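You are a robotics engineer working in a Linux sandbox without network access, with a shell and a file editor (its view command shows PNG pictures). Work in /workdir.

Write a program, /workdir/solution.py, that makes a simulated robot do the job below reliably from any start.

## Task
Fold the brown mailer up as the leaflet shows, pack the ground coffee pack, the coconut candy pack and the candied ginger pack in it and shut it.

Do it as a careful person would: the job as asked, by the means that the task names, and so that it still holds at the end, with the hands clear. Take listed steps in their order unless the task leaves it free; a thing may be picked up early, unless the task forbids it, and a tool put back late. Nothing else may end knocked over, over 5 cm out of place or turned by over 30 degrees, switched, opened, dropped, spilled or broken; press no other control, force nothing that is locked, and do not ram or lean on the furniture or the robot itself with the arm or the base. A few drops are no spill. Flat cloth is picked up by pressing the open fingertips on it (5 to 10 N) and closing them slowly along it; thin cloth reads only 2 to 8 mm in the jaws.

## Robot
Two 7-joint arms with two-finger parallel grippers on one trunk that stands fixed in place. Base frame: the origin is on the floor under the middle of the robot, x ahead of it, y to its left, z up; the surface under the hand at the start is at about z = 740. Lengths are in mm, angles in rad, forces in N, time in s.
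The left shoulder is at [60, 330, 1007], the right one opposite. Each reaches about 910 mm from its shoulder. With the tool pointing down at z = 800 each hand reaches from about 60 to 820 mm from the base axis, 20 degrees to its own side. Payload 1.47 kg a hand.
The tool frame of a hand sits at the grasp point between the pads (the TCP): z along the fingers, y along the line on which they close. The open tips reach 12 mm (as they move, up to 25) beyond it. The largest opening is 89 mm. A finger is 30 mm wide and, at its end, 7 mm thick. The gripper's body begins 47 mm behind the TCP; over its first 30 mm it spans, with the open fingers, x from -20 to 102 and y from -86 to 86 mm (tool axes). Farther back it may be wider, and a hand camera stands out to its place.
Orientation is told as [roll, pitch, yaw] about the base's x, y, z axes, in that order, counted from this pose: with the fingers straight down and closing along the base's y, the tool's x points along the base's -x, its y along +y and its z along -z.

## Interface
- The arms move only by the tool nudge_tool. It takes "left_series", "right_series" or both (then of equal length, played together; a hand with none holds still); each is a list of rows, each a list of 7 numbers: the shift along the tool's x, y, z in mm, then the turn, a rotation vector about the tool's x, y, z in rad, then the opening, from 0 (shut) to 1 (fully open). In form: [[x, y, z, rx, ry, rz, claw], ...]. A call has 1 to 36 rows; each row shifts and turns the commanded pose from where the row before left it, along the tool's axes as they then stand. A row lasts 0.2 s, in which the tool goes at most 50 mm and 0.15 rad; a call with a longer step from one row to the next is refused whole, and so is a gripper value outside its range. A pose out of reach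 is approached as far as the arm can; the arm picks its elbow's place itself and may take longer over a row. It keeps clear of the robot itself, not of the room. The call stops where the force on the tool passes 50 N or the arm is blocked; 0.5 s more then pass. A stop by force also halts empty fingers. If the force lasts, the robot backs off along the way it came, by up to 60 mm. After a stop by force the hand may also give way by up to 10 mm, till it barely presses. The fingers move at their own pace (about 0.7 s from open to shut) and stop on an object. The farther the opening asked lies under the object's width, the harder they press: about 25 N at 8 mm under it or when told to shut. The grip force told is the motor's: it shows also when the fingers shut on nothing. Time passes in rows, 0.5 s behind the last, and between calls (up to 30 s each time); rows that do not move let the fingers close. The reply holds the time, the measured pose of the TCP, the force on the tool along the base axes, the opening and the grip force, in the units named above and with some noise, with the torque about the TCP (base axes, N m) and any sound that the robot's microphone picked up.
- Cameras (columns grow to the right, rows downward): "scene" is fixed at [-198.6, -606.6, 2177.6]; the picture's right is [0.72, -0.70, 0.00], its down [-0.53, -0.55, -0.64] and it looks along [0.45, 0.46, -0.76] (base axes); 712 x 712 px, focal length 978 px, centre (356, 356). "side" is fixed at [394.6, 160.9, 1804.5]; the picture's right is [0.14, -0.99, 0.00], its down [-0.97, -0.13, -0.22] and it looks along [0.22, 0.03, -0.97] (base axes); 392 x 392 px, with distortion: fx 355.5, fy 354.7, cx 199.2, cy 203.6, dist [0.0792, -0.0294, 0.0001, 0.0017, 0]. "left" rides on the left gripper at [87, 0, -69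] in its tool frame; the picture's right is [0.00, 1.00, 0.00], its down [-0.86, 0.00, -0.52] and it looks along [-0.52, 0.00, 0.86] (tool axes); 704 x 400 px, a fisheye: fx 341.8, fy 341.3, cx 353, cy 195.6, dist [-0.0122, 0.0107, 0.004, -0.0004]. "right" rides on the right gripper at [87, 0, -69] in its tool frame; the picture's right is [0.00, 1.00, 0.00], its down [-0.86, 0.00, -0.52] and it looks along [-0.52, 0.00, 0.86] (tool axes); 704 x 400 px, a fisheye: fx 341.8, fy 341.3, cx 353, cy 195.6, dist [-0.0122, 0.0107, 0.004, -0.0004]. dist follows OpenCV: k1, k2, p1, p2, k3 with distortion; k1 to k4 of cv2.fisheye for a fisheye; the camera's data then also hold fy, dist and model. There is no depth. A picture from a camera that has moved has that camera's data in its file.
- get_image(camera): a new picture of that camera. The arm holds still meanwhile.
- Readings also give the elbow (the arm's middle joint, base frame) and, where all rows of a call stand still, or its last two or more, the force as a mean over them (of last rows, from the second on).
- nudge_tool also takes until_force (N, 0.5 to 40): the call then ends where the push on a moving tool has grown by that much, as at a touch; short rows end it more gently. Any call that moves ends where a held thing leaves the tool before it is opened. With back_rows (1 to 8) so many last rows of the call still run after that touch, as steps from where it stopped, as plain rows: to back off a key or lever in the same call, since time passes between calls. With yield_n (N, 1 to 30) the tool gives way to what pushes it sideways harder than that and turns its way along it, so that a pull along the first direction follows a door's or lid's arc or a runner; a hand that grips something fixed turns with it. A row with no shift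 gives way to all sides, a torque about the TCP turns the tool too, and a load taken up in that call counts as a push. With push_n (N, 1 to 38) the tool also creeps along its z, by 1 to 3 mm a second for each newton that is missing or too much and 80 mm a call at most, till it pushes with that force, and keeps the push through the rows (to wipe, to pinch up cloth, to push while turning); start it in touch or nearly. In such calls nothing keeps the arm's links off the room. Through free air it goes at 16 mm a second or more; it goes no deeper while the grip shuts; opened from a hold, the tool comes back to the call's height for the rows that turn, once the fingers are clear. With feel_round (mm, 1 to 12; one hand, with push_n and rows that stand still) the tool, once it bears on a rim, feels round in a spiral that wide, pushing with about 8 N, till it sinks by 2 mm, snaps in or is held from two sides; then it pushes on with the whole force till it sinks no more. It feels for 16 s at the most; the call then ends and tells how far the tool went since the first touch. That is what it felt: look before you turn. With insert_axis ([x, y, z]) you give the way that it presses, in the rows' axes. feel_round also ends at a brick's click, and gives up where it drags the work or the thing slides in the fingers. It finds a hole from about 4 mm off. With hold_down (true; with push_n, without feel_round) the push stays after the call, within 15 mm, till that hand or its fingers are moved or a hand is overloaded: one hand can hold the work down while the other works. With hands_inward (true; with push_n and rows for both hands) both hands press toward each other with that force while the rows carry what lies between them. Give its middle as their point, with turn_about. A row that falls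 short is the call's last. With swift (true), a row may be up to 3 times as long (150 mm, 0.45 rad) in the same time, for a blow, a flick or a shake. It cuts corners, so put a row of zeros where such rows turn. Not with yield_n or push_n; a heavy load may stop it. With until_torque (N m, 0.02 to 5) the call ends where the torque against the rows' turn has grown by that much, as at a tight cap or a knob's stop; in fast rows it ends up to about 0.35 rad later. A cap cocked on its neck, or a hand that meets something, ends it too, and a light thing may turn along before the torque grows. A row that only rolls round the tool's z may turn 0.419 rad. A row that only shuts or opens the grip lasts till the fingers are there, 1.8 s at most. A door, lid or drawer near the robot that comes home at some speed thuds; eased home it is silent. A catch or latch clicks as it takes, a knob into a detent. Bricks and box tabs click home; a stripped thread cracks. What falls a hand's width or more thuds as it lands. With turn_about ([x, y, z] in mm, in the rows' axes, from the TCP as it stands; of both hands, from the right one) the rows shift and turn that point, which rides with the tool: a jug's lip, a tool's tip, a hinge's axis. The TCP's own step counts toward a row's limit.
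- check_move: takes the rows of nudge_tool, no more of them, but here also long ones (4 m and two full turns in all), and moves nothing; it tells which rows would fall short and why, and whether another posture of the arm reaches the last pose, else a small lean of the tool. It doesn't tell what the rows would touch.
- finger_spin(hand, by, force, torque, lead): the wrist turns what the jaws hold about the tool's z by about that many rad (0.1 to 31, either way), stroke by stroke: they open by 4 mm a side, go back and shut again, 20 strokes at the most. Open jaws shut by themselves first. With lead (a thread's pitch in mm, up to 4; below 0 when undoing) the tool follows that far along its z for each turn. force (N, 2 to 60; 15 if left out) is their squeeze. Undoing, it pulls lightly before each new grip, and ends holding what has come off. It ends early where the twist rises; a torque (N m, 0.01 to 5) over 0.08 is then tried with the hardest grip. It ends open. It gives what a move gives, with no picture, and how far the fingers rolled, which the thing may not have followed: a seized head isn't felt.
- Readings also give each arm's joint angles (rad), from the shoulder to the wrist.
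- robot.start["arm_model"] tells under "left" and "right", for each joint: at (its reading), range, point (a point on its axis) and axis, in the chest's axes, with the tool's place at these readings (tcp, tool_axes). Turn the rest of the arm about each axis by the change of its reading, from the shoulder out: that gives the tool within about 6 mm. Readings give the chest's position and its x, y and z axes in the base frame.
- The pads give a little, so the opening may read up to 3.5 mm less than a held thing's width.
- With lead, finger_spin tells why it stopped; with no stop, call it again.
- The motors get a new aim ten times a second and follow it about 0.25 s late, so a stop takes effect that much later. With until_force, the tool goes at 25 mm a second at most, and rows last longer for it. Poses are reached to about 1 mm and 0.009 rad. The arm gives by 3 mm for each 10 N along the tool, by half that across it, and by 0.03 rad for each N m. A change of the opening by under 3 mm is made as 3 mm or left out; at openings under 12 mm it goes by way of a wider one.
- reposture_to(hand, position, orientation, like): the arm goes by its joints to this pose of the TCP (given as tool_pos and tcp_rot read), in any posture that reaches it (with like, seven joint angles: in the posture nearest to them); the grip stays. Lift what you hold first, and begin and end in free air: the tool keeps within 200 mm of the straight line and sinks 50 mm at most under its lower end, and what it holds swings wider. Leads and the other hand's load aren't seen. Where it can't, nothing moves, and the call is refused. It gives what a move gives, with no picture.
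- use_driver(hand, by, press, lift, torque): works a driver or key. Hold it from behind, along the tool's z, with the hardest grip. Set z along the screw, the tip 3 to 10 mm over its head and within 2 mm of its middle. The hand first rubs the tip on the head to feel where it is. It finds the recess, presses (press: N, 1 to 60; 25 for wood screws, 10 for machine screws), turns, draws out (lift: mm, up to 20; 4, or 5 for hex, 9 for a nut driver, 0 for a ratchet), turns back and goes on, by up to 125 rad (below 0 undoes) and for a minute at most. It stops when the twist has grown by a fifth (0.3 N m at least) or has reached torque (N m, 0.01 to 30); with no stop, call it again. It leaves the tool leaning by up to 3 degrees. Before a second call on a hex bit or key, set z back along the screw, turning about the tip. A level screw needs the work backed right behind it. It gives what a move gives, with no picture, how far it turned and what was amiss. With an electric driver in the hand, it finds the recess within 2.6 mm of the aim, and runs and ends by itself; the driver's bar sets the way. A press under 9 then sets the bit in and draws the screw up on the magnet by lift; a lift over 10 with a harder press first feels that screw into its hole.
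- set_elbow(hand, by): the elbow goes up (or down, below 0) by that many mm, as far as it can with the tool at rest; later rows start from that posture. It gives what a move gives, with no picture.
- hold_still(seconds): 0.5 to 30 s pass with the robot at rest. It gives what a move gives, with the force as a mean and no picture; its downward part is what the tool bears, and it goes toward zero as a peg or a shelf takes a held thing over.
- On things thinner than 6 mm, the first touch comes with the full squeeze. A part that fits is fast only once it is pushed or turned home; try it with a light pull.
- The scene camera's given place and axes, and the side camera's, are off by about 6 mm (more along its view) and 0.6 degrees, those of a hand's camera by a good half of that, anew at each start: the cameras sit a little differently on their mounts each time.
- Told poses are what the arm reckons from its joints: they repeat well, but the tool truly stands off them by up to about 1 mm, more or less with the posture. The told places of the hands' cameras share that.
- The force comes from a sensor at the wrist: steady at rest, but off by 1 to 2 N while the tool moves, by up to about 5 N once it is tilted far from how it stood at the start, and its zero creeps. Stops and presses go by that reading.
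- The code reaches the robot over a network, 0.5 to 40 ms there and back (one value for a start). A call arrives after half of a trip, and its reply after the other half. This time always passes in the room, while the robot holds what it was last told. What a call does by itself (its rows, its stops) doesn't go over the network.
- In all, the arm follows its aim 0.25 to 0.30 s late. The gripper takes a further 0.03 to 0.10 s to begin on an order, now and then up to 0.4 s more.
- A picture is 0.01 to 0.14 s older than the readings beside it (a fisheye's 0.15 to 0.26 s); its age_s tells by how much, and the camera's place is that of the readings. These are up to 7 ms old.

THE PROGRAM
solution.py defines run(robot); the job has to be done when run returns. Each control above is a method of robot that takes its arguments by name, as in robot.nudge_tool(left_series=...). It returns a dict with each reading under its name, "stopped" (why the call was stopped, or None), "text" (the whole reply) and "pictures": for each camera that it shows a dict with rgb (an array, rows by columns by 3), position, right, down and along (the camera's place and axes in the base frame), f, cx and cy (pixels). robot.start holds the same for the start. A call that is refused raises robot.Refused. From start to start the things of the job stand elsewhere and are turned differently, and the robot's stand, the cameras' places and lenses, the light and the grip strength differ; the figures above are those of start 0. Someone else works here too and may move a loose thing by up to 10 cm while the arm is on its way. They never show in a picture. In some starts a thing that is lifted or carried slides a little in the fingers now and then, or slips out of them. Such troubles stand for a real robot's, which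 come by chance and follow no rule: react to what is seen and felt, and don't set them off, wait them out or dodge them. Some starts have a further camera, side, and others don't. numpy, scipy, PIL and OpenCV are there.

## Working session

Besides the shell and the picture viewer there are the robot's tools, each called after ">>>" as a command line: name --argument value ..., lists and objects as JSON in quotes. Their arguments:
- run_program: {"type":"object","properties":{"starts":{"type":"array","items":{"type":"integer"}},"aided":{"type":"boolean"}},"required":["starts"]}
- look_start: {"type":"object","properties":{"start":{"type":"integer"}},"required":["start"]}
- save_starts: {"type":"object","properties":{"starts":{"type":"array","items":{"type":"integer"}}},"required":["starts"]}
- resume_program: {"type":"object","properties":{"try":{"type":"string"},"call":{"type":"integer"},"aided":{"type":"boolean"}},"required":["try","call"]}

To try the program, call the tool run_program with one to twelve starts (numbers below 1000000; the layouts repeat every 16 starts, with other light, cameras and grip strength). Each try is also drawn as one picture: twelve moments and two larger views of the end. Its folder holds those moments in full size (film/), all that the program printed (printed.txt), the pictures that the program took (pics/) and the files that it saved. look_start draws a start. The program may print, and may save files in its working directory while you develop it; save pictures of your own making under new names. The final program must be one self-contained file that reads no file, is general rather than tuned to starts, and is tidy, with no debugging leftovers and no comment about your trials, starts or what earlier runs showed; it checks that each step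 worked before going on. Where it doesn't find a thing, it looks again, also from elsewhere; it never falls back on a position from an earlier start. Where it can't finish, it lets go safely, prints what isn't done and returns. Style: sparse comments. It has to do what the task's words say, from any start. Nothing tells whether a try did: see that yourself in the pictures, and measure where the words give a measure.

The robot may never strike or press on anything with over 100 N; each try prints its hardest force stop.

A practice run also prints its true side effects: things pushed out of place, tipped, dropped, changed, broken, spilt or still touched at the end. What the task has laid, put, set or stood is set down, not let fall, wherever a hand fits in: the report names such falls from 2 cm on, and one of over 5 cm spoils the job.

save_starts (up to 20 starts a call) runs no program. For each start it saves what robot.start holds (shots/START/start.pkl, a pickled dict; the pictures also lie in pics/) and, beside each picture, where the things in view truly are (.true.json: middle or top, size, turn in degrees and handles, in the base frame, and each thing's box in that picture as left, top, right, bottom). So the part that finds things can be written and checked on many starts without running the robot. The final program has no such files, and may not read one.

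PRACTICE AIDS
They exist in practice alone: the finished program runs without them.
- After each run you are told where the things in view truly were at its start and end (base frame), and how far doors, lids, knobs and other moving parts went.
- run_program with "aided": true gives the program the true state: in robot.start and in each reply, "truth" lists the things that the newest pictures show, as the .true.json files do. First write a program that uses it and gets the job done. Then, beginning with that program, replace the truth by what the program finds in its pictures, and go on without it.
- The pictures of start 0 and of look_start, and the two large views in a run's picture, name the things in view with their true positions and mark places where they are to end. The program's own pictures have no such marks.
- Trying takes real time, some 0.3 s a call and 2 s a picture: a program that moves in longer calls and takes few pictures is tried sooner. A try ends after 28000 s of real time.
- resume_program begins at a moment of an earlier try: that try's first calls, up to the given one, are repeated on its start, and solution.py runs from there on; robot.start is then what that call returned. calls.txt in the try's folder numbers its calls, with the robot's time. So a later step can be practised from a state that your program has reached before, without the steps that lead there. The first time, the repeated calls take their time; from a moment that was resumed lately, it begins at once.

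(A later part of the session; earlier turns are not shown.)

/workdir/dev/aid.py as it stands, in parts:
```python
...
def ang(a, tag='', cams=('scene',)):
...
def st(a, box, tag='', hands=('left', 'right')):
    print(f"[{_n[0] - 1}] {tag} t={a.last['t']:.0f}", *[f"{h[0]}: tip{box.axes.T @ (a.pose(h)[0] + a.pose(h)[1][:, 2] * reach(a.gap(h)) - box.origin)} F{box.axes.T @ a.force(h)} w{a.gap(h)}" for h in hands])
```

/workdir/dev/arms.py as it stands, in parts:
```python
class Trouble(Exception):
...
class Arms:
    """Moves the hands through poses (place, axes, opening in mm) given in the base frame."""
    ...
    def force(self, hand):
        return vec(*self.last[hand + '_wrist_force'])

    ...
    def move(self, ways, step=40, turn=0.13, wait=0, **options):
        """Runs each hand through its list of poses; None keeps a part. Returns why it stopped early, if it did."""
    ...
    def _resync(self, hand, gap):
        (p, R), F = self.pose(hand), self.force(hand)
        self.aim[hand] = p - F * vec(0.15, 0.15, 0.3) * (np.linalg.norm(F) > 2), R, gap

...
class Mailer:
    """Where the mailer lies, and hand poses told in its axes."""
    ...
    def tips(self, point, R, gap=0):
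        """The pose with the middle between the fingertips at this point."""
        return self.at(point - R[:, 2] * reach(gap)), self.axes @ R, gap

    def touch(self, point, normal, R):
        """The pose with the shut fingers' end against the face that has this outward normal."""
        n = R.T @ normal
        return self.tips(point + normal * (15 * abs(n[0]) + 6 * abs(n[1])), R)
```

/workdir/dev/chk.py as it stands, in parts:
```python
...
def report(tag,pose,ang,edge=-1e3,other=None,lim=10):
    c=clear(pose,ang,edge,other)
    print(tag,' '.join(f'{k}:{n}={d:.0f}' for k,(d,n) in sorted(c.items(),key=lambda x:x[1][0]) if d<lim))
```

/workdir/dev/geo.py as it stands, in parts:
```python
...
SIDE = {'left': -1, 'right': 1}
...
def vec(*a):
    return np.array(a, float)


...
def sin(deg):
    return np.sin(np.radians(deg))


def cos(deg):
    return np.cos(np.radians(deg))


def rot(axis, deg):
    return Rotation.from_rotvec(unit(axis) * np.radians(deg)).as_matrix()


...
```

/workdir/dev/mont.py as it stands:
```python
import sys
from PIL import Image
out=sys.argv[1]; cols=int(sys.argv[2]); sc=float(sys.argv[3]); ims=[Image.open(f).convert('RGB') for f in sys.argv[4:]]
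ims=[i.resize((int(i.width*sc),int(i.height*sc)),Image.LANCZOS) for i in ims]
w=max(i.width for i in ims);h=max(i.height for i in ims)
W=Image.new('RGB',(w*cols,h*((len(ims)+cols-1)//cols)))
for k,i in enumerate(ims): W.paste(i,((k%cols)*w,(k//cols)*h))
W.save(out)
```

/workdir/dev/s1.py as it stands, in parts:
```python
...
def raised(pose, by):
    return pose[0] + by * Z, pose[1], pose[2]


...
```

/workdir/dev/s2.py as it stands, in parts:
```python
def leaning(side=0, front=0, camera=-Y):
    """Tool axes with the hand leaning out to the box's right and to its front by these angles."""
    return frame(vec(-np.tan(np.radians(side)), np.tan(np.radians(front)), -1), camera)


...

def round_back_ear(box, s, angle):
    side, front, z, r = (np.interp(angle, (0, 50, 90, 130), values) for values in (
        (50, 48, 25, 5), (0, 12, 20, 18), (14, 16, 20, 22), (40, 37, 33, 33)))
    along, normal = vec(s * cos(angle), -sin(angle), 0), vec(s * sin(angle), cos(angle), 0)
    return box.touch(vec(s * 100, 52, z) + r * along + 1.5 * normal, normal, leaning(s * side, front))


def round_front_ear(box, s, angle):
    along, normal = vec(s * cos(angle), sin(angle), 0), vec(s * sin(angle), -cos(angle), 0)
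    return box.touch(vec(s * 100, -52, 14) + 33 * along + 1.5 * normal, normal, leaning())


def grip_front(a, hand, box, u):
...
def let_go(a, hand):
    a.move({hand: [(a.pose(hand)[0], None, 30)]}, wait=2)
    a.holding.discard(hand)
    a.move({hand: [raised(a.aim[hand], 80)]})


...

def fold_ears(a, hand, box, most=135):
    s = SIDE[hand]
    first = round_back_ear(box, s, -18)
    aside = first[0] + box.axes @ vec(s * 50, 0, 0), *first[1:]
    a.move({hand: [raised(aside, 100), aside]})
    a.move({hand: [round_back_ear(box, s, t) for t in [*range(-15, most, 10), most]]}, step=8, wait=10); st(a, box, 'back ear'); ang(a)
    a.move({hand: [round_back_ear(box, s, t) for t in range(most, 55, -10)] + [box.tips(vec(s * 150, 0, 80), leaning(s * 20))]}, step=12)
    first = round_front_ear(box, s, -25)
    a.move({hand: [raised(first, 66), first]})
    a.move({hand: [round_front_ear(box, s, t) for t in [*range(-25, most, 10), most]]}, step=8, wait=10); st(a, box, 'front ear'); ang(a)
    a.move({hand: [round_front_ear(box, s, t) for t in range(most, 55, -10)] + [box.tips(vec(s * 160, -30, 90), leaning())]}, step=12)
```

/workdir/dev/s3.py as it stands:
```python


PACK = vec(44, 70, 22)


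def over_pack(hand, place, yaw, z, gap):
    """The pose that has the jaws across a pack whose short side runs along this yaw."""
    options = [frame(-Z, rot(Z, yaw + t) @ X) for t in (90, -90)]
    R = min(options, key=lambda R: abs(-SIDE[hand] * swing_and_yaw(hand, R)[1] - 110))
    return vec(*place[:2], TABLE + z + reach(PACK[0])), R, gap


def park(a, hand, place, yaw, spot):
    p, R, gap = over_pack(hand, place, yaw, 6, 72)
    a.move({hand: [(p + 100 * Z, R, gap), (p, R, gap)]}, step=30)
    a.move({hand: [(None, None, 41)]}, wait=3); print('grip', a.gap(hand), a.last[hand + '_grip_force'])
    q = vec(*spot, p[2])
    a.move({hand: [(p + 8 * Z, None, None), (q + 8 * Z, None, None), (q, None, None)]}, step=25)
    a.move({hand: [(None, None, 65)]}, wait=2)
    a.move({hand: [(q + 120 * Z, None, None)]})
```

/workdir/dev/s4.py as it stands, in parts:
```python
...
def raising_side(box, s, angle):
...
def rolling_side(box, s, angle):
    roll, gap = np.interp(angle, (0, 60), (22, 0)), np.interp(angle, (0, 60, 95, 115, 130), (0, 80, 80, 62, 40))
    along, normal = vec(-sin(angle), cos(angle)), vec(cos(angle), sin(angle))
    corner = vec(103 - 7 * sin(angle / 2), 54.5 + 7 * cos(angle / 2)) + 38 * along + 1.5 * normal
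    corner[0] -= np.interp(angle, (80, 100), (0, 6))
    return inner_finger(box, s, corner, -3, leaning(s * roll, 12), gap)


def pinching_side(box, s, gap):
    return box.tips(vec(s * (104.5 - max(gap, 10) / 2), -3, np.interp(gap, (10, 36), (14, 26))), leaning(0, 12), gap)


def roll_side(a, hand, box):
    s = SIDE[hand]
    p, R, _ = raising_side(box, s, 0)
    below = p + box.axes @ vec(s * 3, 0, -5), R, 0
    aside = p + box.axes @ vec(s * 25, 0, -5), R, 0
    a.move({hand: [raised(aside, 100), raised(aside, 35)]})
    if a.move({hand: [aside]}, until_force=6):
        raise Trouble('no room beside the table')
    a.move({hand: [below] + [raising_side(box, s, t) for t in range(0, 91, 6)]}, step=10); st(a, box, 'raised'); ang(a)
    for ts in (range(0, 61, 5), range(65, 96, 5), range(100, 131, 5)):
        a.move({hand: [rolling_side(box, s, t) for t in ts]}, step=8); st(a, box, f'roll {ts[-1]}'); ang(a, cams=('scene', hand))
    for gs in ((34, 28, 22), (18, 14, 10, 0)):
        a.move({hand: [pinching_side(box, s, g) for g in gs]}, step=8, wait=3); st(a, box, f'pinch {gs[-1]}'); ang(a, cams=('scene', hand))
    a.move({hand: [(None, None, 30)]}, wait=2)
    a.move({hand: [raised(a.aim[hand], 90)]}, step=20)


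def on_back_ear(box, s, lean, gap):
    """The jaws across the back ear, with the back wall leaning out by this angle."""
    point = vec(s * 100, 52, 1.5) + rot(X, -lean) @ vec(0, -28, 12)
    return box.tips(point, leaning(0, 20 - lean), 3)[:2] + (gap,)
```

```bash
cd /workdir && head -20 runs/024_start7/printed.txt; ls runs/024_start7/pics | grep left.png; tail -48 runs/024_start7/calls.txt | tr '\n' ';'; f=$(ls runs/024_start7/pics/*left.png | tail -3 | head -2); python3 dev/mont.py /tmp/m.png 2 1.0 $f; cat shots/7/pics/*scene.true.json | python3 -c "
import json,sys
d=json.load(sys.stdin)
d=d['things'] if isinstance(d,dict) else d
for t in d:
    if 'inner' in t['name'] or t['name']=='brown mailer' or 'top' in t['name']: print(t)
"
```

```text
[1]  439 22 742 -90 0 bw=73 fw=90 lbe=94 lfe=89 liw=71 low=90 lwt=58 rbe=70 rfe=74
  [2] stop: stopped in row 6 (left hand): the held thing left the tool; the commanded pose is now the measured o
[3] pinch 28 t=305 l: tip[-90.6  -3.2  22.6] F[-1.1  0.2 -0.1] w29.5 r: tip[ 64.5 -51.6  19.3] F[ 0.5 -0.4 -0.2] w2.8
[4]  439 22 742 -90 0 bw=73 fw=90 lbe=89 lfe=89 liw=105 low=89 lwt=47 rbe=70 rfe=74
[7] let go 439 21 742 -91 0 bw=74 fw=84 lbe=89 lfe=89 liw=105 low=89 lwt=46 rbe=70 rfe=74
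[10] at ear t=318 l: tip[-91.7  -4.8  22.6] F[-0.7 -0.3 -0.3] w28.8 r: tip[99.8 28.6 23.6] F[-0.1  0.1  0. ] w56.0
[12]  (chain 75) 439 21 742 -91 0 lbe=89 lfe=89 liw=106 low=89 lwt=46 rbe=70 rfe=74 rlw=1
  [13] stop: stopped in row 2 (left hand): the held thing left the tool; the commanded pose is now the measured o
[14] ear gripped t=320 l: tip[-91.4  -4.7  22.8] F[-0.7 -0.3  0. ] w28.4 r: tip[99.8 28.7 20.6] F[-0.1  0.4  0. ] w2.8
[15]  (chain 75) 439 21 742 -91 0 lbe=89 lfe=89 liw=106 low=89 lwt=46 rbe=90 rfe=74 rlw=1
[16] lean 8 t=322 l: tip[-91.4  -4.7  22.8] F[-0.7 -0.2  0.1] w28.4 r: tip[100.7  26.1  17.2] F[ 0.  -0.1 -0.3] w2.8
[-0.03, 0.05, 0.02]
[17]  (chain 83) 439 20 742 -91 0 lbe=89 lfe=89 liw=105 low=88 lwt=48 rbe=90 rfe=74 rlw=1
[18] lean 2 t=324 l: tip[-91.5  -4.9  22.7] F[-1.  -0.4  0.2] w28.4 r: tip[100.9  24.1  14.5] F[0.5 0.5 0.9] w2.8
[-0.03, -0.03, 0.0]
[19]  (chain 89) 439 20 741 -91 0 lbe=89 lfe=89 liw=104 low=88 lwt=49 rbe=90 rfe=74 rlw=1
[20] lean -2 t=325 l: tip[-91.5  -4.9  22.7] F[-1.4 -0.5  0. ] w28.4 r: tip[100.2  24.1  13.5] F[1.1 1.4 3.4] w2.8
[-0.02, 0.07, 0.0]
[21]  (chain 92) 439 20 742 -91 1 lbe=89 lfe=89 liw=104 llw=-3 low=88 lwt=49 rbe=90 rfe=74 rlw=1
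[22] pinch 22 t=327 l: tip[-93.6  -3.4  20.1] F[-0.4 -0.3  1.1] w22.0 r: tip[100.7  24.   13.4] F[1.9 1.2 3.6] w2.8
195_left.png
219_left.png
223_left.png
226_left.png
229_left.png
232_left.png
236_left.png
240_left.png
154 301.7 s nudge_tool;155 301.8 s get_image;156 301.8 s get_image;157 301.8 s get_image;158 303.7 s nudge_tool;159 304.6 s nudge_tool;160 304.6 s get_image;161 306.0 s nudge_tool;162 307.1 s nudge_tool;163 307.1 s get_image;164 314.9 s nudge_tool;165 315.7 s nudge_tool;166 317.6 s nudge_tool;167 317.6 s get_image;168 317.6 s get_image;169 318.7 s nudge_tool;170 320.0 s nudge_tool;171 320.1 s get_image;172 322.4 s nudge_tool;173 322.4 s get_image;174 324.0 s nudge_tool;175 324.0 s get_image;176 325.4 s nudge_tool;177 325.4 s get_image;178 326.9 s nudge_tool;179 327.0 s get_image;180 327.0 s get_image;181 328.0 s nudge_tool;182 329.5 s nudge_tool;183 329.5 s get_image;184 329.6 s get_image;185 330.9 s nudge_tool;186 330.9 s get_image;187 331.0 s get_image;188 332.3 s nudge_tool;189 332.4 s get_image;190 332.4 s get_image;191 338.6 s nudge_tool;192 338.6 s get_image;193 338.6 s get_image;194 340.4 s nudge_tool;195 341.9 s nudge_tool;196 342.0 s get_image;197 342.0 s get_image;198 343.1 s nudge_tool;199 344.1 s nudge_tool;200 344.1 s get_image;201 344.2 s get_image;{'name': 'brown mailer', 'centre': [572.0, 72.0, 741.0], 'size': [206.0, 103.0, 3.0], 'yaw': -87.0, 'tilt': 0, 'foot_top_z': [740.0, 743.0], 'box': [305, 368, 448, 475]}
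{'name': 'brown mailer left inner wall', 'centre': [564.0, 261.0, 741.0], 'handles': [[563.0, 279.0, 741.0]], 'moves': 'turns', 'axis': [1.0, 0.04, 0.0], 'pivot': [565.0, 235.0, 741.0], 'now': 0.0, 'shut_open': [90.0, 0.0], 'box': [422, 339, 486, 379]}
{'name': 'brown mailer left wall top', 'centre': [565.0, 232.0, 741.0], 'moves': 'turns', 'axis': [1.0, 0.04, 0.0], 'pivot': [566.0, 228.0, 741.0], 'now': -0.0, 'shut_open': [90.0, 0.0], 'box': [420, 352, 469, 380]}
```

View /tmp/m.png

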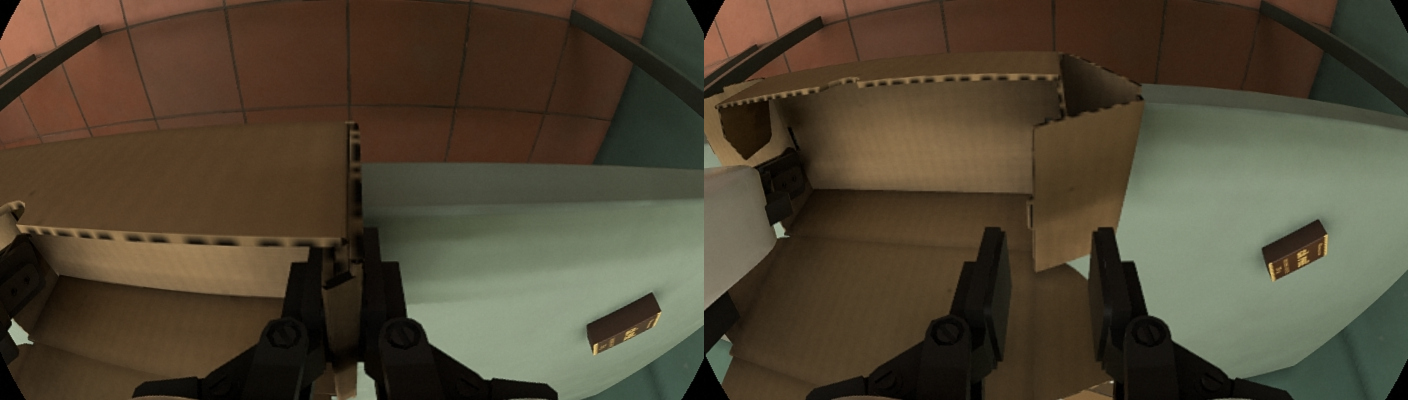

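```bash
cd /workdir/dev && cat > e17.py <<'EOF'


def run(robot):
    a = Arms(robot); box = ang(a)
    a.holding.add('right'); a.aim['right'] = (*a.pose('right'), 0)
    let_go(a, 'right'); box = ang(a, 'let go')
    pose = on_back_ear(box, 1, 15, 56)
    a.move({'right': [raised(pose, 75)]})
    a.move({'right': [pose]}, step=15)
    a.move({'right': [(None, None, 0)]}, wait=3); st(a, box, 'ear gripped'); ang(a)
    a.holding.add('right')
    a.move({'right': [on_back_ear(box, 1, t, 0) for t in (10, 5, -2)]}, step=3, turn=0.05, wait=2); st(a, box, 'upright'); box = ang(a)
    hand, s = 'left', -1
    p, R, _ = raising_side(box, s, 0)
    below = p + box.axes @ vec(s * 3, 0, -5), R, 0
    aside = p + box.axes @ vec(s * 25, 0, -5), R, 0
    a.move({hand: [raised(aside, 100), raised(aside, 35)]})
    if a.move({hand: [aside]}, until_force=6):
        raise Trouble('no room beside the table')
    a.move({hand: [below] + [raising_side(box, s, t) for t in range(0, 91, 6)]}, step=10); st(a, box, 'raised'); ang(a)
    for ts in (range(0, 61, 5), range(65, 96, 5), range(100, 116, 5), range(120, 131, 5)):
        a.move({hand: [rolling_side(box, s, t) for t in ts]}, step=8); st(a, box, f'roll {ts[-1]}', [hand]); ang(a, cams=('scene', hand))
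    for gs in ((34, 28), (22, 18), (14,), (10, 0)):
        a.move({hand: [pinching_side(box, s, g) for g in gs]}, step=8, wait=3); st(a, box, f'pinch {gs[-1]}', [hand]); ang(a, cams=('scene', hand))
    a.move({'left': [(None, None, 30)]}, wait=2)
    a.move({'left': [raised(a.aim['left'], 90)]}, step=20); ang(a, 'released', ('scene', 'left'))
    let_go(a, 'right'); ang(a, 'end', ('scene', 'left'))
EOF
./mk.sh geo.py arms.py aid.py s1.py s2.py s3.py s4.py e17.py
```

```text
ok
```

>>> resume_program --try "022_start7" --call 143 --aided true

```text
start 7: the program crashed; ended at 302 s after 13 calls; force stops 0; side effects: sh box right back ear is still touched; picture: runs/025_start7/film.png
truly, at the start (base frame, mm): brown mailer middle [572.0, 72.0, 741.0], turned -87.0 degrees; ground coffee pack middle [580.0, 370.0, 751.0], turned 35.0 degrees; brown mailer inside top [576.0, 72.0, 743.0], turned -87.0 degrees; coconut candy pack middle [694.0, -144.0, 751.0], turned -159.0 degrees; candied ginger pack middle [524.0, -211.0, 751.0], turned 161.0 degrees; brown mailer left inner wall middle [564.0, 261.0, 741.0], turned to 0.0 degrees (shut 90.0, open 0.0); brown mailer left wall top middle [565.0, 232.0, 741.0], turned to -0.0 degrees (shut 90.0, open 0.0); brown mailer left back ear middle [644.0, 198.0, 741.0], turned to 0.0 degrees (shut 90.0, open 0.0); brown mailer left outer wall middle [567.0, 202.0, 741.0], turned to -0.0 degrees (shut 90.0, open 0.0); brown mailer left lid wing middle [722.0, 190.0, 741.0], turned to 0.0 degrees (shut 90.0, open 0.0); brown mailer left front ear middle [490.0, 191.0, 741.0], turned to -0.0 degrees (shut 90.0, open 0.0); brown mailer back wall middle [650.0, 76.0, 741.0], turned to -0.0 degrees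 (shut 90.0, open 0.0); brown mailer lid middle [727.0, 79.0, 741.0], turned to -0.0 degrees (shut 90.0, open 0.0); brown mailer front wall middle [495.0, 69.0, 741.0], turned to 0.0 degrees (shut 90.0, open 0.0); brown mailer right front ear middle [501.0, -53.0, 741.0], turned to -0.0 degrees (shut 90.0, open 0.0); brown mailer tuck flap middle [799.0, 82.0, 741.0], turned to -0.0 degrees (shut 90.0, open 0.0)
truly, at the end (base frame, mm): brown mailer middle [447.0, 25.0, 742.0], turned -94.0 degrees; ground coffee pack middle [580.0, 370.0, 751.0], turned 35.0 degrees; brown mailer inside top [451.0, 24.0, 743.0], turned -94.0 degrees; coconut candy pack middle [630.0, -420.0, 751.0], turned -159.0 degrees; candied ginger pack middle [520.0, -419.0, 751.0], turned 161.0 degrees; brown mailer right back ear middle [468.0, -79.0, 766.0], turned to 85.7 degrees (shut 90.0, open 0.0); brown mailer right outer wall middle [437.0, -105.0, 742.0], turned to 0.0 degrees (shut 90.0, open 0.0); brown mailer right front ear middle [405.0, -79.0, 769.0], turned to 74.3 degrees (shut 90.0, open 0.0); brown mailer right wall top middle [435.0, -135.0, 742.0], turned to -0.0 degrees (shut 90.0, open 0.0); brown mailer left inner wall middle [462.0, 213.0, 742.0], turned to 0.1 degrees (shut 90.0, open 0.0); brown mailer right lid wing middle [486.0, -90.0, 846.0], turned to 1.4 degrees (shut 90.0, open 0.0); brown mailer right inner wall middle [433.0, -164.0, 742.0], turned to -0.0 degrees (shut 90.0, open 0.0); brown mailer left wall top middle [459.0, 184.0, 742.0], turned to -0.1 degrees (shut 90.0, open 0.0); brown mailer back wall middle [498.0, 21.0, 769.0], turned to 91.2 degrees (shut 90.0, open 0.0); brown mailer front wall middle [392.0, 29.0, 767.0], turned to 81.9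 degrees (shut 90.0, open 0.0); brown mailer left outer wall middle [457.0, 154.0, 742.0], turned to 0.1 degrees (shut 90.0, open 0.0)
truly, parts that move: brown mailer left inner wall turns from 90 (shut) to 0 (open) degrees: 0 at the start, 0 to 0.1 on the way, 0.1 at the end; brown mailer left wall top turns from 90 (shut) to 0 (open) degrees: -0 at the start, -0.1 to -0 on the way, -0.1 at the end; brown mailer left back ear turns from 90 (shut) to 0 (open) degrees: 0 at the start, 0 to 69 on the way, 68.9 at the end; brown mailer left outer wall turns from 90 (shut) to 0 (open) degrees: -0 at the start, -0 to 0.1 on the way, 0.1 at the end; brown mailer left lid wing turns from 90 (shut) to 0 (open) degrees: 0 at the start, 0 to 0.1 on the way, 0.1 at the end; brown mailer left front ear turns from 90 (shut) to 0 (open) degrees: -0 at the start, -0 to 75.4 on the way, 75.3 at the end; brown mailer back wall turns from 90 (shut) to 0 (open) degrees: -0 at the start, -0 to 91.2 on the way, 91.2 at the end; brown mailer lid turns from 90 (shut) to 0 (open) degrees: -0 at the start, -0 to 0.5 on the way, 0.4 at the end
[1]  (chain 75) 439 21 742 -90 0 fw=90 lbe=69 lfe=75 rbe=70 rfe=74
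[4] let go (chain 75) 440 21 741 -90 0 fw=82 lbe=69 lfe=75 rbe=70 rfe=74 rlw=1
[8] ear gripped t=297 l: tip[-161.3   29.    89.4] F[-0.2 -0.2  0.1] w0.0 r: tip[99.9 28.5 20.5] F[ 0.3  0.3 -0.2] w2.8
[9]  441 22 742 -91 0 bw=74 lbe=69 lfe=75 rbe=89 rfe=74 rlw=1
[10] upright t=299 l: tip[-161.3   29.    89.4] F[-0.3 -0.1  0.2] w0.0 r: tip[100.   23.   12.8] F[0.3 0.4 0.3] w2.8
[11]  445 23 742 -93 0 bw=91 lbe=69 lfe=75 rbe=87 rfe=74 rlw=1
Traceback (most recent call last):
  File "solution.py", line 542, in run
    raise Trouble('no room beside the table')
<run_path>.Trouble: no room beside the table
```

```bash
cd /workdir/dev && python3 - <<'EOF'
s=open('s4.py').read()
i=s.index('def on_back_ear')
s=s[:i]+'''def on_back_ear(box, s, lean, gap, ear=74):
    """The jaws across the back ear, with the back wall leaning out by this angle."""
    turn = rot(X, -lean) @ rot(Z, s * (90 - ear))
    return box.tips(vec(s * 100, 52, 1.5) + turn @ vec(0, -28, 12), turn @ leaning(0, 20), 3)[:2] + (gap,)


def carry(a, hand, box, goal):
    p, R, gap = a.aim[hand]
    turn = goal.axes @ box.axes.T
    a.move({hand: [(goal.origin + turn @ (p - box.origin), turn @ R, gap)]}, step=10, turn=0.05)
'''
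open('s4.py','w').write(s)
s=open('e17.py').read()
s=s.replace("""    let_go(a, 'right'); box = ang(a, 'let go')
""","""    carry(a, 'right', box, Mailer(430 + 25, 20, -78)); ang(a, 'carried')
    let_go(a, 'right'); box = ang(a, 'let go')
""").replace("for t in (10, 5, -2)]","for t in (10, 5, -2)] + [raised(on_back_ear(box, 1, -2, 0), -4)]")
open('e17.py','w').write(s)
EOF
./mk.sh geo.py arms.py aid.py s1.py s2.py s3.py s4.py e17.py
```

```text
ok
```

>>> resume_program --try "022_start7" --call 143 --aided true

```text
start 7: the program ran to its end; ended at 333 s after 49 calls; force stops 0; side effects: none; picture: runs/026_start7/film.png
truly, at the start (base frame, mm): brown mailer middle [572.0, 72.0, 741.0], turned -87.0 degrees; ground coffee pack middle [580.0, 370.0, 751.0], turned 35.0 degrees; brown mailer inside top [576.0, 72.0, 743.0], turned -87.0 degrees; coconut candy pack middle [694.0, -144.0, 751.0], turned -159.0 degrees; candied ginger pack middle [524.0, -211.0, 751.0], turned 161.0 degrees; brown mailer left inner wall middle [564.0, 261.0, 741.0], turned to 0.0 degrees (shut 90.0, open 0.0); brown mailer left wall top middle [565.0, 232.0, 741.0], turned to -0.0 degrees (shut 90.0, open 0.0); brown mailer left back ear middle [644.0, 198.0, 741.0], turned to 0.0 degrees (shut 90.0, open 0.0); brown mailer left outer wall middle [567.0, 202.0, 741.0], turned to -0.0 degrees (shut 90.0, open 0.0); brown mailer left lid wing middle [722.0, 190.0, 741.0], turned to 0.0 degrees (shut 90.0, open 0.0); brown mailer left front ear middle [490.0, 191.0, 741.0], turned to -0.0 degrees (shut 90.0, open 0.0); brown mailer back wall middle [650.0, 76.0, 741.0], turned to -0.0 degrees (shut 90.0, open 0.0); brown mailer lid middle [727.0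, 79.0, 741.0], turned to -0.0 degrees (shut 90.0, open 0.0); brown mailer front wall middle [495.0, 69.0, 741.0], turned to 0.0 degrees (shut 90.0, open 0.0); brown mailer right front ear middle [501.0, -53.0, 741.0], turned to -0.0 degrees (shut 90.0, open 0.0); brown mailer tuck flap middle [799.0, 82.0, 741.0], turned to -0.0 degrees (shut 90.0, open 0.0)
truly, at the end (base frame, mm): brown mailer middle [461.0, 24.0, 741.0], turned -80.0 degrees; ground coffee pack middle [580.0, 370.0, 751.0], turned 35.0 degrees; brown mailer inside top [464.0, 25.0, 743.0], turned -80.0 degrees; coconut candy pack middle [630.0, -420.0, 751.0], turned -159.0 degrees; candied ginger pack middle [520.0, -419.0, 751.0], turned 161.0 degrees; brown mailer right lid wing middle [544.0, -74.0, 844.0], turned to 1.4 degrees (shut 90.0, open 0.0); brown mailer left lid wing middle [506.0, 145.0, 844.0], turned to 0.1 degrees (shut 90.0, open 0.0); brown mailer right back ear middle [513.0, -75.0, 769.0], turned to 70.1 degrees (shut 90.0, open 0.0); brown mailer right front ear middle [446.0, -86.0, 769.0], turned to 74.3 degrees (shut 90.0, open 0.0); brown mailer left front ear middle [409.0, 122.0, 769.0], turned to 75.4 degrees (shut 90.0, open 0.0); brown mailer left back ear middle [476.0, 139.0, 769.0], turned to 62.3 degrees (shut 90.0, open 0.0); brown mailer right outer wall middle [483.0, -104.0, 742.0], turned to 0.1 degrees (shut 90.0, open 0.0); brown mailer right wall top middle [489.0, -133.0, 742.0], turned to -0.0 degrees (shut 90.0, open 0.0); brown mailer lid middle [525.0, 36.0, 844.0], turned to 0.5 degrees (shut 90.0, open 0.0); brown mailer left outer wall middle [438.0, 152.0, 742.0], turned to 0.1 degrees (shut 90.0, open 0.0); brown mailer right inner wall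 middle [494.0, -162.0, 742.0], turned to -0.0 degrees (shut 90.0, open 0.0)
truly, parts that move: brown mailer left inner wall turns from 90 (shut) to 0 (open) degrees: 0 at the start, -0.6 to 0.1 on the way, -0.6 at the end; brown mailer left wall top turns from 90 (shut) to 0 (open) degrees: -0 at the start, -0.1 to 26.9 on the way, 26.9 at the end; brown mailer left back ear turns from 90 (shut) to 0 (open) degrees: 0 at the start, 0 to 69.1 on the way, 62.3 at the end; brown mailer left outer wall turns from 90 (shut) to 0 (open) degrees: -0 at the start, -0 to 0.1 on the way, 0.1 at the end; brown mailer left lid wing turns from 90 (shut) to 0 (open) degrees: 0 at the start, 0 to 0.1 on the way, 0.1 at the end; brown mailer left front ear turns from 90 (shut) to 0 (open) degrees: -0 at the start, -0 to 89.7 on the way, 75.4 at the end; brown mailer back wall turns from 90 (shut) to 0 (open) degrees: -0 at the start, -0 to 92.3 on the way, 82 at the end; brown mailer lid turns from 90 (shut) to 0 (open) degrees: -0 at the start, -0 to 0.5 on the way, 0.5 at the end
[1]  (chain 75) 439 21 742 -90 0 fw=90 lbe=69 lfe=75 rbe=70 rfe=74
[3] carried (chain 75) 455 21 742 -78 1 fw=89 lbe=69 lfe=75 rbe=70 rfe=74
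[6] let go (chain 75) 455 20 741 -78 0 fw=82 lbe=69 lfe=75 rbe=70 rfe=74 rlw=1
[10] ear gripped t=299 l: tip[-155.8   47.4   89.4] F[-0.5 -0.2  0. ] w0.0 r: tip[107.9  28.   20.5] F[ 0.1  0.3 -0.1] w2.8
[11]  456 20 742 -78 0 bw=74 lbe=69 rbe=74 rfe=74 rlw=1
[12] upright t=302 l: tip[-155.8   47.3   89.5] F[-0.4 -0.1  0. ] w0.0 r: tip[107.4  25.   12.3] F[ 1.9 -1.4  6.6] w2.8
[13]  458 22 742 -79 0 bw=92 lbe=69 rbe=73 rfe=74 rlw=1
[16] raised t=313 l: tip[-110.1   -2.4   96.8] F[-1.4 -0.1 -0.2] w0.0 r: tip[108.8  24.2  12. ] F[0.7 1.3 5.3] w2.8
[17]  460 23 742 -80 0 bw=92 lbe=69 lfe=75 rbe=72 rfe=74 rlw=1
[18] roll 60 t=316 l: tip[-113.3   -3.2   81.2] F[-0.7  0.  -0.2] w79.7
[20]  (chain 92) 460 23 742 -80 0 lbe=69 lfe=75 lwt=27 rbe=72 rfe=74 rlw=1
[21] roll 95 t=318 l: tip[-100.8   -2.3   57.3] F[-0.7 -0.1  0. ] w79.7
[23]  (chain 92) 460 23 742 -80 0 lbe=69 lfe=75 lwt=27 rbe=72 rfe=74 rlw=1
[24] roll 115 t=320 l: tip[-93.2  -2.4  44.2] F[-0.5 -0.  -0.2] w62.0
[26]  (chain 92) 460 23 742 -80 0 lbe=69 lfe=75 lwt=27 rbe=72 rfe=74 rlw=1
[27] roll 130 t=321 l: tip[-87.   -3.4  34.6] F[-0.8  0.2 -0.1] w39.6
[29]  (chain 92) 460 23 742 -80 0 lbe=69 lfe=84 lwt=27 rbe=72 rfe=74 rlw=1
[30] pinch 28 t=323 l: tip[-89.9  -3.1  21.7] F[-0.5 -0.  -0.2] w27.6
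[32]  (chain 92) 460 23 742 -80 0 lbe=69 lfe=88 lwt=27 rbe=72 rfe=74 rlw=1
[33] pinch 18 t=325 l: tip[-95.   -2.5  17.2] F[-0.8 -0.  -0.4] w18.3
[35]  (chain 92) 460 23 742 -80 0 lbe=69 lfe=87 lwt=27 rbe=72 rfe=74 rlw=1
[36] pinch 14 t=326 l: tip[-98.  -3.  16.] F[-0.7  0.  -0.1] w14.4
[38]  (chain 92) 460 23 742 -80 0 lbe=69 lfe=86 lwt=27 rbe=72 rfe=74 rlw=1
[39] pinch 0 t=328 l: tip[-100.5   -3.4   14. ] F[-3.  -1.2  0.7] w3.2
[41]  (chain 93) 460 22 741 -79 0 lbe=69 lfe=90 lwt=27 rbe=73 rfe=74 rlw=1
[45] released 461 22 742 -80 0 bw=92 lbe=62 lfe=75 rbe=72 rfe=74 rlw=1
[49] end (chain 83) 461 24 741 -80 0 lbe=62 lfe=75 rbe=70 rfe=74 rlw=1
```

```bash
cd /workdir/dev
python3 - <<'EOF'
s=open('s2.py').read()
i=s.index('def round_back_ear'); j=s.index('def round_front_ear')
s=s[:i]+'''def round_back_ear(box, s, angle):
    side, front, z, r = (np.interp(angle, (0, 50, 90, 130), values) for values in (
        (50, 48, 25, 5), (0, 12, 20, 18), (14, 16, 20, 22), (40, 37, 33, 33)))
    along, normal = vec(s * cos(angle), -sin(angle), 0), vec(s * sin(angle), cos(angle), 0)
    hinge = vec(s * 100, 52 + np.interp(angle, (90, 130), (0, 5)), z)
    return box.touch(hinge + r * along + 1.5 * normal, normal, leaning(s * side, front))


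'''+s[j:]
s=s.replace("def fold_ears(a, hand, box, most=135):","def fold_ears(a, hand, box, most=160):")
open('s2.py','w').write(s)
s=open('s4.py').read()
i=s.index('def on_back_ear'); j=s.index('def carry')
s=s[:i]+'''def hold_ears(a, hand, box):
    """Pinches the tips of both ears and pushes them down, which stands both long walls upright."""
    p, R, _ = box.tips(vec(SIDE[hand] * 100, 1, 21), leaning(), 3)
    a.move({hand: [(p + 70 * Z, R, 40)]})
    a.move({hand: [(p, R, 40)]}, step=15)
    a.move({hand: [(None, None, 0)]}, wait=3); st(a, box, 'ears gripped'); ang(a, cams=('scene', hand))
    a.holding.add(hand)
    for dz in (6, 10, 14, 17):
        a.move({hand: [(p - dz * Z, R, 0)]}, step=2, wait=1); st(a, box, f'down {dz}', [hand]); ang(a)


'''+s[j:]
s=s.replace("""    for ts in (range(0, 61, 5), range(65, 96, 5), range(100, 131, 5)):
        a.move({hand: [rolling_side(box, s, t) for t in ts]}, step=8); st(a, box, f'roll {ts[-1]}'); ang(a, cams=('scene', hand))
    for gs in ((34, 28, 22), (18, 14, 10, 0)):
        a.move({hand: [pinching_side(box, s, g) for g in gs]}, step=8, wait=3); st(a, box, f'pinch {gs[-1]}'); ang(a, cams=('scene', hand))
""","""    for ts in (range(0, 61, 5), range(65, 96, 5), range(100, 116, 5), range(120, 131, 5)):
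        a.move({hand: [rolling_side(box, s, t) for t in ts]}, step=8); st(a, box, f'roll {ts[-1]}', [hand]); ang(a, cams=('scene', hand))
    for gs in ((34, 28), (22, 18), (14, 10, 0)):
        a.move({hand: [pinching_side(box, s, g) for g in gs]}, step=8, wait=3); st(a, box, f'pinch {gs[-1]}', [hand]); ang(a, cams=('scene', hand))
""")
open('s4.py','w').write(s)
EOF
cat > e18.py <<'EOF'


def run(robot):
    a = Arms(robot); edge = 430; box = ang(a)
    a.move({'left': [box.tips(vec(-240, 0, 130), leaning(-30))], 'right': [box.tips(vec(140, -55, 130), leaning(camera=X), 34)]})
    grip_front(a, 'right', box, 65); box = ang(a, 'gripped')
    fold_ears(a, 'left', box); ang(a, 'left ears', ('scene', 'left'))
    let_go(a, 'right')
    a.move({'right': [box.tips(vec(220, -30, 130), leaning(30))]}); box = ang(a, 'free')
    a.move({'left': [box.tips(vec(-120, -55, 110), leaning(camera=-X), 34)]})
    grip_front(a, 'left', box, -65); box = ang(a, 'gripped')
    fold_ears(a, 'right', box); ang(a, 'right ears', ('scene', 'right'))
    let_go(a, 'left')
    a.move({'left': [box.tips(vec(-220, -30, 130), leaning(-30))]}); box = ang(a, 'free')
    hold_ears(a, 'right', box); box = ang(a)
    carry(a, 'right', box, Mailer(edge + 25, 20, -78)); st(a, box, 'carried'); box = ang(a, 'carried')
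    roll_side(a, 'left', box); ang(a, 'left side', ('scene', 'left'))
    let_go(a, 'right'); ang(a, 'end', ('scene', 'left'))
EOF
./mk.sh geo.py arms.py aid.py s1.py s2.py s3.py s4.py e18.py
cat > t4.py <<'EOF'
from chk import *
exec(open('arms.py').read()); exec(open('s1.py').read()); exec(open('s2.py').read()); exec(open('s4.py').read())
box=Mailer(0,0,0); box.origin=vec(0,0,0)
G=box.tips(vec(-65,-53,20),leaning(camera=-X),3)
for t in (90,110,130,145,160):
    report(f'b{t}',round_back_ear(box,1,t),{'front':90,'back':77,'right back ear':t},other=G)
for t in (90,110,130,145,160):
    report(f'f{t}',round_front_ear(box,1,t),{'front':90,'back':77,'right back ear':89,'right front ear':t},other=G)
A={'front':90,'back':90,'right back ear':90,'right front ear':90}
report('ears',box.tips(vec(100,1,6),leaning(),3),A,lim=20)
report('ears',box.tips(vec(100,1,10),leaning(0,10),3),A,lim=20)
EOF
python3 t4.py
```

```text
ok
b90 tip+:right back ear=0 rib+:right back ear=2 tip-:right back ear=6
b110 tip+:right back ear=1 rib+:right back ear=3 tip-:right back ear=7
b130 tip+:right back ear=1 rib+:right back ear=2 tip-:right back ear=5
b145 tip+:right back ear=1 tip-:right back ear=4 rib+:right back ear=5
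b160 tip+:right back ear=1 tip-:right back ear=3 rib+:right back ear=7
f90 rib+:right front ear=-6 tip+:right front ear=0 tip-:right front ear=6 rib-:right front ear=6
f110 rib+:right front ear=-5 tip+:right front ear=0 rib-:right front ear=6 tip-:right back ear=6
f130 rib+:right front ear=-4 tip+:right front ear=1 rib-:right front ear=5 tip-:right front ear=5
f145 rib+:right front ear=-3 tip+:right front ear=0 rib-:right front ear=3 tip-:right front ear=3
f160 rib+:right front ear=-2 tip+:right front ear=0 tip-:right front ear=2 rib-:right front ear=2
ears bbox:lid=-7 tip+:right back ear=0 rib+:right back ear=0 tip-:right back ear=0 rib-:right back ear=0 wrist:tuck=5 body:right front ear=18 knk+:right back ear=18 knk-:right back ear=18
ears tip+:right back ear=0 rib+:right back ear=0 tip-:right back ear=0 rib-:right back ear=0 bbox:lid=12 body:front=14 knk+:right front ear=15 knk-:right front ear=15
```

```bash
cd /workdir/dev && sed -i 's/p, R, _ = box.tips(vec(SIDE\[hand\] \* 100, 1, 21), leaning(), 3)/p, R, _ = box.tips(vec(SIDE[hand] * 100, 3.5, 24), leaning(0, 10), 3)/' s4.py && ./mk.sh geo.py arms.py aid.py s1.py s2.py s3.py s4.py e18.py
```

```text
ok
```

>>> resume_program --try "020_start7" --call 101 --aided true

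```text
start 7: the program ran to its end; ended at 342 s after 96 calls; force stops 0; side effects: none; picture: runs/027_start7/film.png
truly, at the start (base frame, mm): brown mailer middle [572.0, 72.0, 741.0], turned -87.0 degrees; ground coffee pack middle [580.0, 370.0, 751.0], turned 35.0 degrees; brown mailer inside top [576.0, 72.0, 743.0], turned -87.0 degrees; coconut candy pack middle [694.0, -144.0, 751.0], turned -159.0 degrees; candied ginger pack middle [524.0, -211.0, 751.0], turned 161.0 degrees; brown mailer left inner wall middle [564.0, 261.0, 741.0], turned to 0.0 degrees (shut 90.0, open 0.0); brown mailer left wall top middle [565.0, 232.0, 741.0], turned to -0.0 degrees (shut 90.0, open 0.0); brown mailer left back ear middle [644.0, 198.0, 741.0], turned to 0.0 degrees (shut 90.0, open 0.0); brown mailer left outer wall middle [567.0, 202.0, 741.0], turned to -0.0 degrees (shut 90.0, open 0.0); brown mailer left lid wing middle [722.0, 190.0, 741.0], turned to 0.0 degrees (shut 90.0, open 0.0); brown mailer left front ear middle [490.0, 191.0, 741.0], turned to -0.0 degrees (shut 90.0, open 0.0); brown mailer back wall middle [650.0, 76.0, 741.0], turned to -0.0 degrees (shut 90.0, open 0.0); brown mailer lid middle [727.0, 79.0, 741.0], turned to -0.0 degrees (shut 90.0, open 0.0); brown mailer front wall middle [495.0, 69.0, 741.0], turned to 0.0 degrees (shut 90.0, open 0.0); brown mailer right front ear middle [501.0, -53.0, 741.0], turned to -0.0 degrees (shut 90.0, open 0.0); brown mailer tuck flap middle [799.0, 82.0, 741.0], turned to -0.0 degrees (shut 90.0, open 0.0)
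truly, at the end (base frame, mm): brown mailer middle [457.0, 21.0, 741.0], turned -78.0 degrees; ground coffee pack middle [580.0, 370.0, 751.0], turned 35.0 degrees; brown mailer inside top [460.0, 22.0, 743.0], turned -78.0 degrees; coconut candy pack middle [630.0, -420.0, 751.0], turned -159.0 degrees; candied ginger pack middle [520.0, -419.0, 751.0], turned 161.0 degrees; brown mailer left inner wall middle [433.0, 132.0, 802.0], turned to 60.2 degrees (shut 90.0, open 0.0); brown mailer right lid wing middle [543.0, -74.0, 844.0], turned to 1.4 degrees (shut 90.0, open 0.0); brown mailer left lid wing middle [498.0, 143.0, 844.0], turned to 0.1 degrees (shut 90.0, open 0.0); brown mailer left wall top middle [428.0, 154.0, 787.0], turned to 39.8 degrees (shut 90.0, open 0.0); brown mailer right front ear middle [445.0, -84.0, 769.0], turned to 88.9 degrees (shut 90.0, open 0.0); brown mailer right back ear middle [510.0, -71.0, 769.0], turned to 85.8 degrees (shut 90.0, open 0.0); brown mailer left front ear middle [404.0, 112.0, 769.0], turned to 89.1 degrees (shut 90.0, open 0.0); brown mailer left back ear middle [468.0, 127.0, 769.0], turned to 85.8 degrees (shut 90.0, open 0.0); brown mailer left outer wall middle [432.0, 138.0, 762.0], turned to 51.5 degrees (shut 90.0, open 0.0); brown mailer right outer wall middle [483.0, -106.0, 742.0], turned to 0.4 degrees (shut 90.0, open 0.0); brown mailer lid middle [520.0, 35.0, 844.0], turned to 0.6 degrees (shut 90.0, open 0.0)
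truly, parts that move: brown mailer left inner wall turns from 90 (shut) to 0 (open) degrees: 0 at the start, 0 to 111.2 on the way, 60.2 at the end; brown mailer left wall top turns from 90 (shut) to 0 (open) degrees: -0 at the start, -0.1 to 72.3 on the way, 39.8 at the end; brown mailer left back ear turns from 90 (shut) to 0 (open) degrees: 0 at the start, -1.1 to 152.7 on the way, 85.8 at the end; brown mailer left outer wall turns from 90 (shut) to 0 (open) degrees: -0 at the start, -0 to 90.5 on the way, 51.5 at the end; brown mailer left lid wing turns from 90 (shut) to 0 (open) degrees: 0 at the start, 0 to 0.1 on the way, 0.1 at the end; brown mailer left front ear turns from 90 (shut) to 0 (open) degrees: -0 at the start, -0.9 to 160.1 on the way, 89.1 at the end; brown mailer back wall turns from 90 (shut) to 0 (open) degrees: -0 at the start, -0 to 82.8 on the way, 82.8 at the end; brown mailer lid turns from 90 (shut) to 0 (open) degrees: -0 at the start, -0 to 1.1 on the way, 0.6 at the end
.1] w3.2
[50]  501 22 742 -90 0 bw=73 fw=82 rbe=89 rfe=89 rlw=1
[51] down 6 t=305 r: tip[99.4  3.7 23. ] F[ 1.3 -1.8  7.2] w3.2
[52]  501 22 741 -90 0 bw=73 fw=82 rbe=91 rfe=91 rlw=1
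[53] down 10 t=306 r: tip[98.1  3.9 23. ] F[ 2.  -3.4 14.1] w3.2
[54]  501 22 741 -90 0 bw=73 fw=82 rbe=93 rfe=92 rlw=1
[55] down 14 t=307 r: tip[98.7  4.2 18.5] F[ 2.8 -3.2 14. ] w3.2
[56]  501 22 741 -90 0 bw=77 fw=87 rbe=92 rfe=92 rlw=1
[57] down 17 t=308 r: tip[99.2  4.3 14.4] F[ 2.8 -3.1 13.3] w3.2
[58]  501 22 741 -90 0 bw=82 fw=92 rbe=91 rfe=91 rlw=1
[59]  501 22 741 -90 0 bw=82 fw=92 rbe=91 rfe=91 rlw=1
[60] carried t=310 l: tip[-219.6  -30.5  130.4] F[-0.9 -0.7  0. ] w0.0 r: tip[ 98.3 -17.6  13.3] F[-0.6  3.5  8.5] w3.2
[61] carried 460 21 742 -79 0 bw=83 fw=93 rbe=90 rfe=90 rlw=1
[64] raised t=321 l: tip[-110.3   -2.9   96.2] F[-1.9 -0.5 -0.2] w0.0 r: tip[99.7  3.2 13.1] F[0.6 1.7 9.4] w3.2
[65]  (chain 83) 458 21 742 -79 0 lfe=89 liw=6 low=86 lwt=6 rbe=90 rfe=90 rlw=1
[66] roll 60 t=324 l: tip[-112.6   -3.    81.6] F[-0.7 -0.4  1.8] w79.9
[68]  (chain 84) 457 20 741 -78 0 lbe=90 lfe=90 liw=12 low=90 lwt=46 rbe=90 rfe=90 rlw=1
[69] roll 95 t=326 l: tip[-100.7   -2.7   58.2] F[-0.8 -0.   2.5] w80.4
[71]  (chain 84) 457 20 741 -78 0 lbe=90 lfe=90 liw=23 low=90 lwt=69 rbe=90 rfe=90 rlw=1
[72] roll 115 t=328 l: tip[-91.8  -2.8  45.2] F[-1.   0.9  3.1] w63.1
[74]  (chain 83) 457 20 741 -78 0 lbe=89 lfe=90 liw=39 low=90 lwt=72 rbe=90 rfe=90 rlw=1
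[75] roll 130 t=329 l: tip[-85.7  -3.   35.1] F[-0.4 -0.4  1.8] w40.0
[77]  (chain 83) 457 20 741 -78 0 lbe=89 lfe=89 liw=57 low=89 lwt=72 rbe=90 rfe=90 rlw=1
  [78] stop: stopped in row 6 (left hand): the held thing left the tool; the commanded pose is now the measured o
[79] pinch 28 t=332 l: tip[-90.6  -2.9  23. ] F[-1.3  0.5  2.1] w27.6
[81]  (chain 83) 458 20 741 -79 0 lbe=89 lfe=89 liw=82 low=90 lwt=71 rbe=91 rfe=91 rlw=1
  [82] stop: stopped in row 5 (left hand): the held thing left the tool; the commanded pose is now the measured o
[83] pinch 18 t=334 l: tip[-96.   -2.7  18. ] F[-1.5 -0.5 -0.3] w17.2
[85]  (chain 83) 458 20 741 -79 0 lbe=89 lfe=90 liw=99 low=90 lwt=70 rbe=91 rfe=91 rlw=1
[86] pinch 0 t=336 l: tip[-99.7  -2.4  17.8] F[-4.5 -1.4  8.1] w9.2
[88]  (chain 83) 458 20 741 -79 0 lbe=90 lfe=90 liw=111 low=90 lwt=69 rbe=91 rfe=91 rlw=1
[92] left side (chain 84) 457 21 741 -78 0 lbe=86 lfe=89 liw=60 lwt=40 rbe=91 rfe=91 rlw=1
[96] end (chain 83) 457 21 741 -78 0 lbe=86 lfe=89 liw=60 low=52 lwt=40 rbe=86 rfe=89 rlw=1
```

```bash
cd /workdir/dev && sed -n 1,32p ../runs/027_start7/printed.txt; cat > e19.py <<'EOF'


def run(robot):
    a = Arms(robot); edge = 430; box = ang(a)
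    a.holding.add('right'); a._resync('right', 0)
    p, R, _ = a.aim['right']
    for dz in (3, 6, 9, 12):
        a.move({'right': [(p - dz * Z, R, 0)]}, step=2, wait=1); st(a, box, f'down {dz}', ['right']); ang(a)
        if a.force('right')[2] > 25: break
    a.move({'right': [raised(a.aim['right'], 4)]}, step=2, wait=1); st(a, box, f'eased', ['right']); box = ang(a)
    carry(a, 'right', box, Mailer(edge + 25, 20, -78)); st(a, box, 'carried'); box = ang(a, 'carried')
    roll_side(a, 'left', box); ang(a, 'left side', ('scene', 'left'))
    let_go(a, 'right'); ang(a, 'end', ('scene', 'left'))
EOF
./mk.sh geo.py arms.py aid.py s1.py s2.py s3.py s4.py e19.py
```

```text
[1]  (chain 82) 502 21 741 -90 0 lbe=-1 rbe=-1 rlw=1
[7] gripped 501 21 741 -90 0 bw=80 fw=90 rbe=-1 rlw=1
[10] back ear t=219 l: tip[-74.   28.8  22.8] F[-1.1 -1.1 -0.5] w0.0 r: tip[ 64.7 -51.4  20.1] F[0.2 0.3 3.7] w3.2
[11]  502 21 742 -90 0 bw=72 fw=90 lbe=153
[14] front ear t=232 l: tip[-75.1 -23.9  13.8] F[-0.6  0.3 -0.4] w0.0 r: tip[ 64.9 -51.7  20. ] F[ 1.  -0.1  4.2] w3.2
[15]  501 21 742 -90 0 bw=72 fw=90 lbe=86 lfe=160 rbe=-1
[18] left ears (chain 73) 501 21 742 -90 0 fw=90 lbe=86 lfe=89 rbe=-1
[23] free (chain 73) 501 21 741 -90 0 lbe=86 lfe=89 rlw=1
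[29] gripped 500 22 741 -90 0 bw=72 fw=90 lbe=86 lfe=89
[32] back ear t=271 l: tip[-63.9 -50.8  19.8] F[-0.6 -0.2  4.1] w3.2 r: tip[75.2 29.9 22.7] F[ 0.5 -0.3 -0.2] w0.0
[33]  501 22 742 -90 0 bw=73 fw=90 lbe=86 lfe=89 rbe=153 rlw=1
[36] front ear t=283 l: tip[-63.8 -51.6  19.8] F[-1.2 -0.3  4.8] w3.2 r: tip[ 75.5 -24.   14.3] F[ 0.4  0.7 -0.2] w0.0
[37]  500 22 742 -90 0 bw=73 fw=90 lbe=86 lfe=89 rbe=86 rfe=160
[40] right ears (chain 73) 501 22 742 -90 0 fw=90 lbe=86 lfe=89 rbe=86 rfe=89 rlw=1
[45] free (chain 73) 501 22 741 -90 0 lfe=89 rbe=86 rfe=89 rlw=1
[48] ears gripped t=304 l: tip[-219.5  -30.4  130.4] F[-0.7 -0.7  0.2] w0.0 r: tip[100.7   3.7  23. ] F[ 0.   0.3 -0.1] w3.2
[50]  501 22 742 -90 0 bw=73 fw=82 rbe=89 rfe=89 rlw=1
[51] down 6 t=305 r: tip[99.4  3.7 23. ] F[ 1.3 -1.8  7.2] w3.2
[52]  501 22 741 -90 0 bw=73 fw=82 rbe=91 rfe=91 rlw=1
[53] down 10 t=306 r: tip[98.1  3.9 23. ] F[ 2.  -3.4 14.1] w3.2
[54]  501 22 741 -90 0 bw=73 fw=82 rbe=93 rfe=92 rlw=1
[55] down 14 t=307 r: tip[98.7  4.2 18.5] F[ 2.8 -3.2 14. ] w3.2
[56]  501 22 741 -90 0 bw=77 fw=87 rbe=92 rfe=92 rlw=1
[57] down 17 t=308 r: tip[99.2  4.3 14.4] F[ 2.8 -3.1 13.3] w3.2
[58]  501 22 741 -90 0 bw=82 fw=92 rbe=91 rfe=91 rlw=1
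[59]  501 22 741 -90 0 bw=82 fw=92 rbe=91 rfe=91 rlw=1
[60] carried t=310 l: tip[-219.6  -30.5  130.4] F[-0.9 -0.7  0. ] w0.0 r: tip[ 98.3 -17.6  13.3] F[-0.6  3.5  8.5] w3.2
[61] carried 460 21 742 -79 0 bw=83 fw=93 rbe=90 rfe=90 rlw=1
[64] raised t=321 l: tip[-110.3   -2.9   96.2] F[-1.9 -0.5 -0.2] w0.0 r: tip[99.7  3.2 13.1] F[0.6 1.7 9.4] w3.2
[65]  (chain 83) 458 21 742 -79 0 lfe=89 liw=6 low=86 lwt=6 rbe=90 rfe=90 rlw=1
[66] roll 60 t=324 l: tip[-112.6   -3.    81.6] F[-0.7 -0.4  1.8] w79.9
[68]  (chain 84) 457 20 741 -78 0 lbe=90 lfe=90 liw=12 low=90 lwt=46 rbe=90 rfe=90 rlw=1
ok
```

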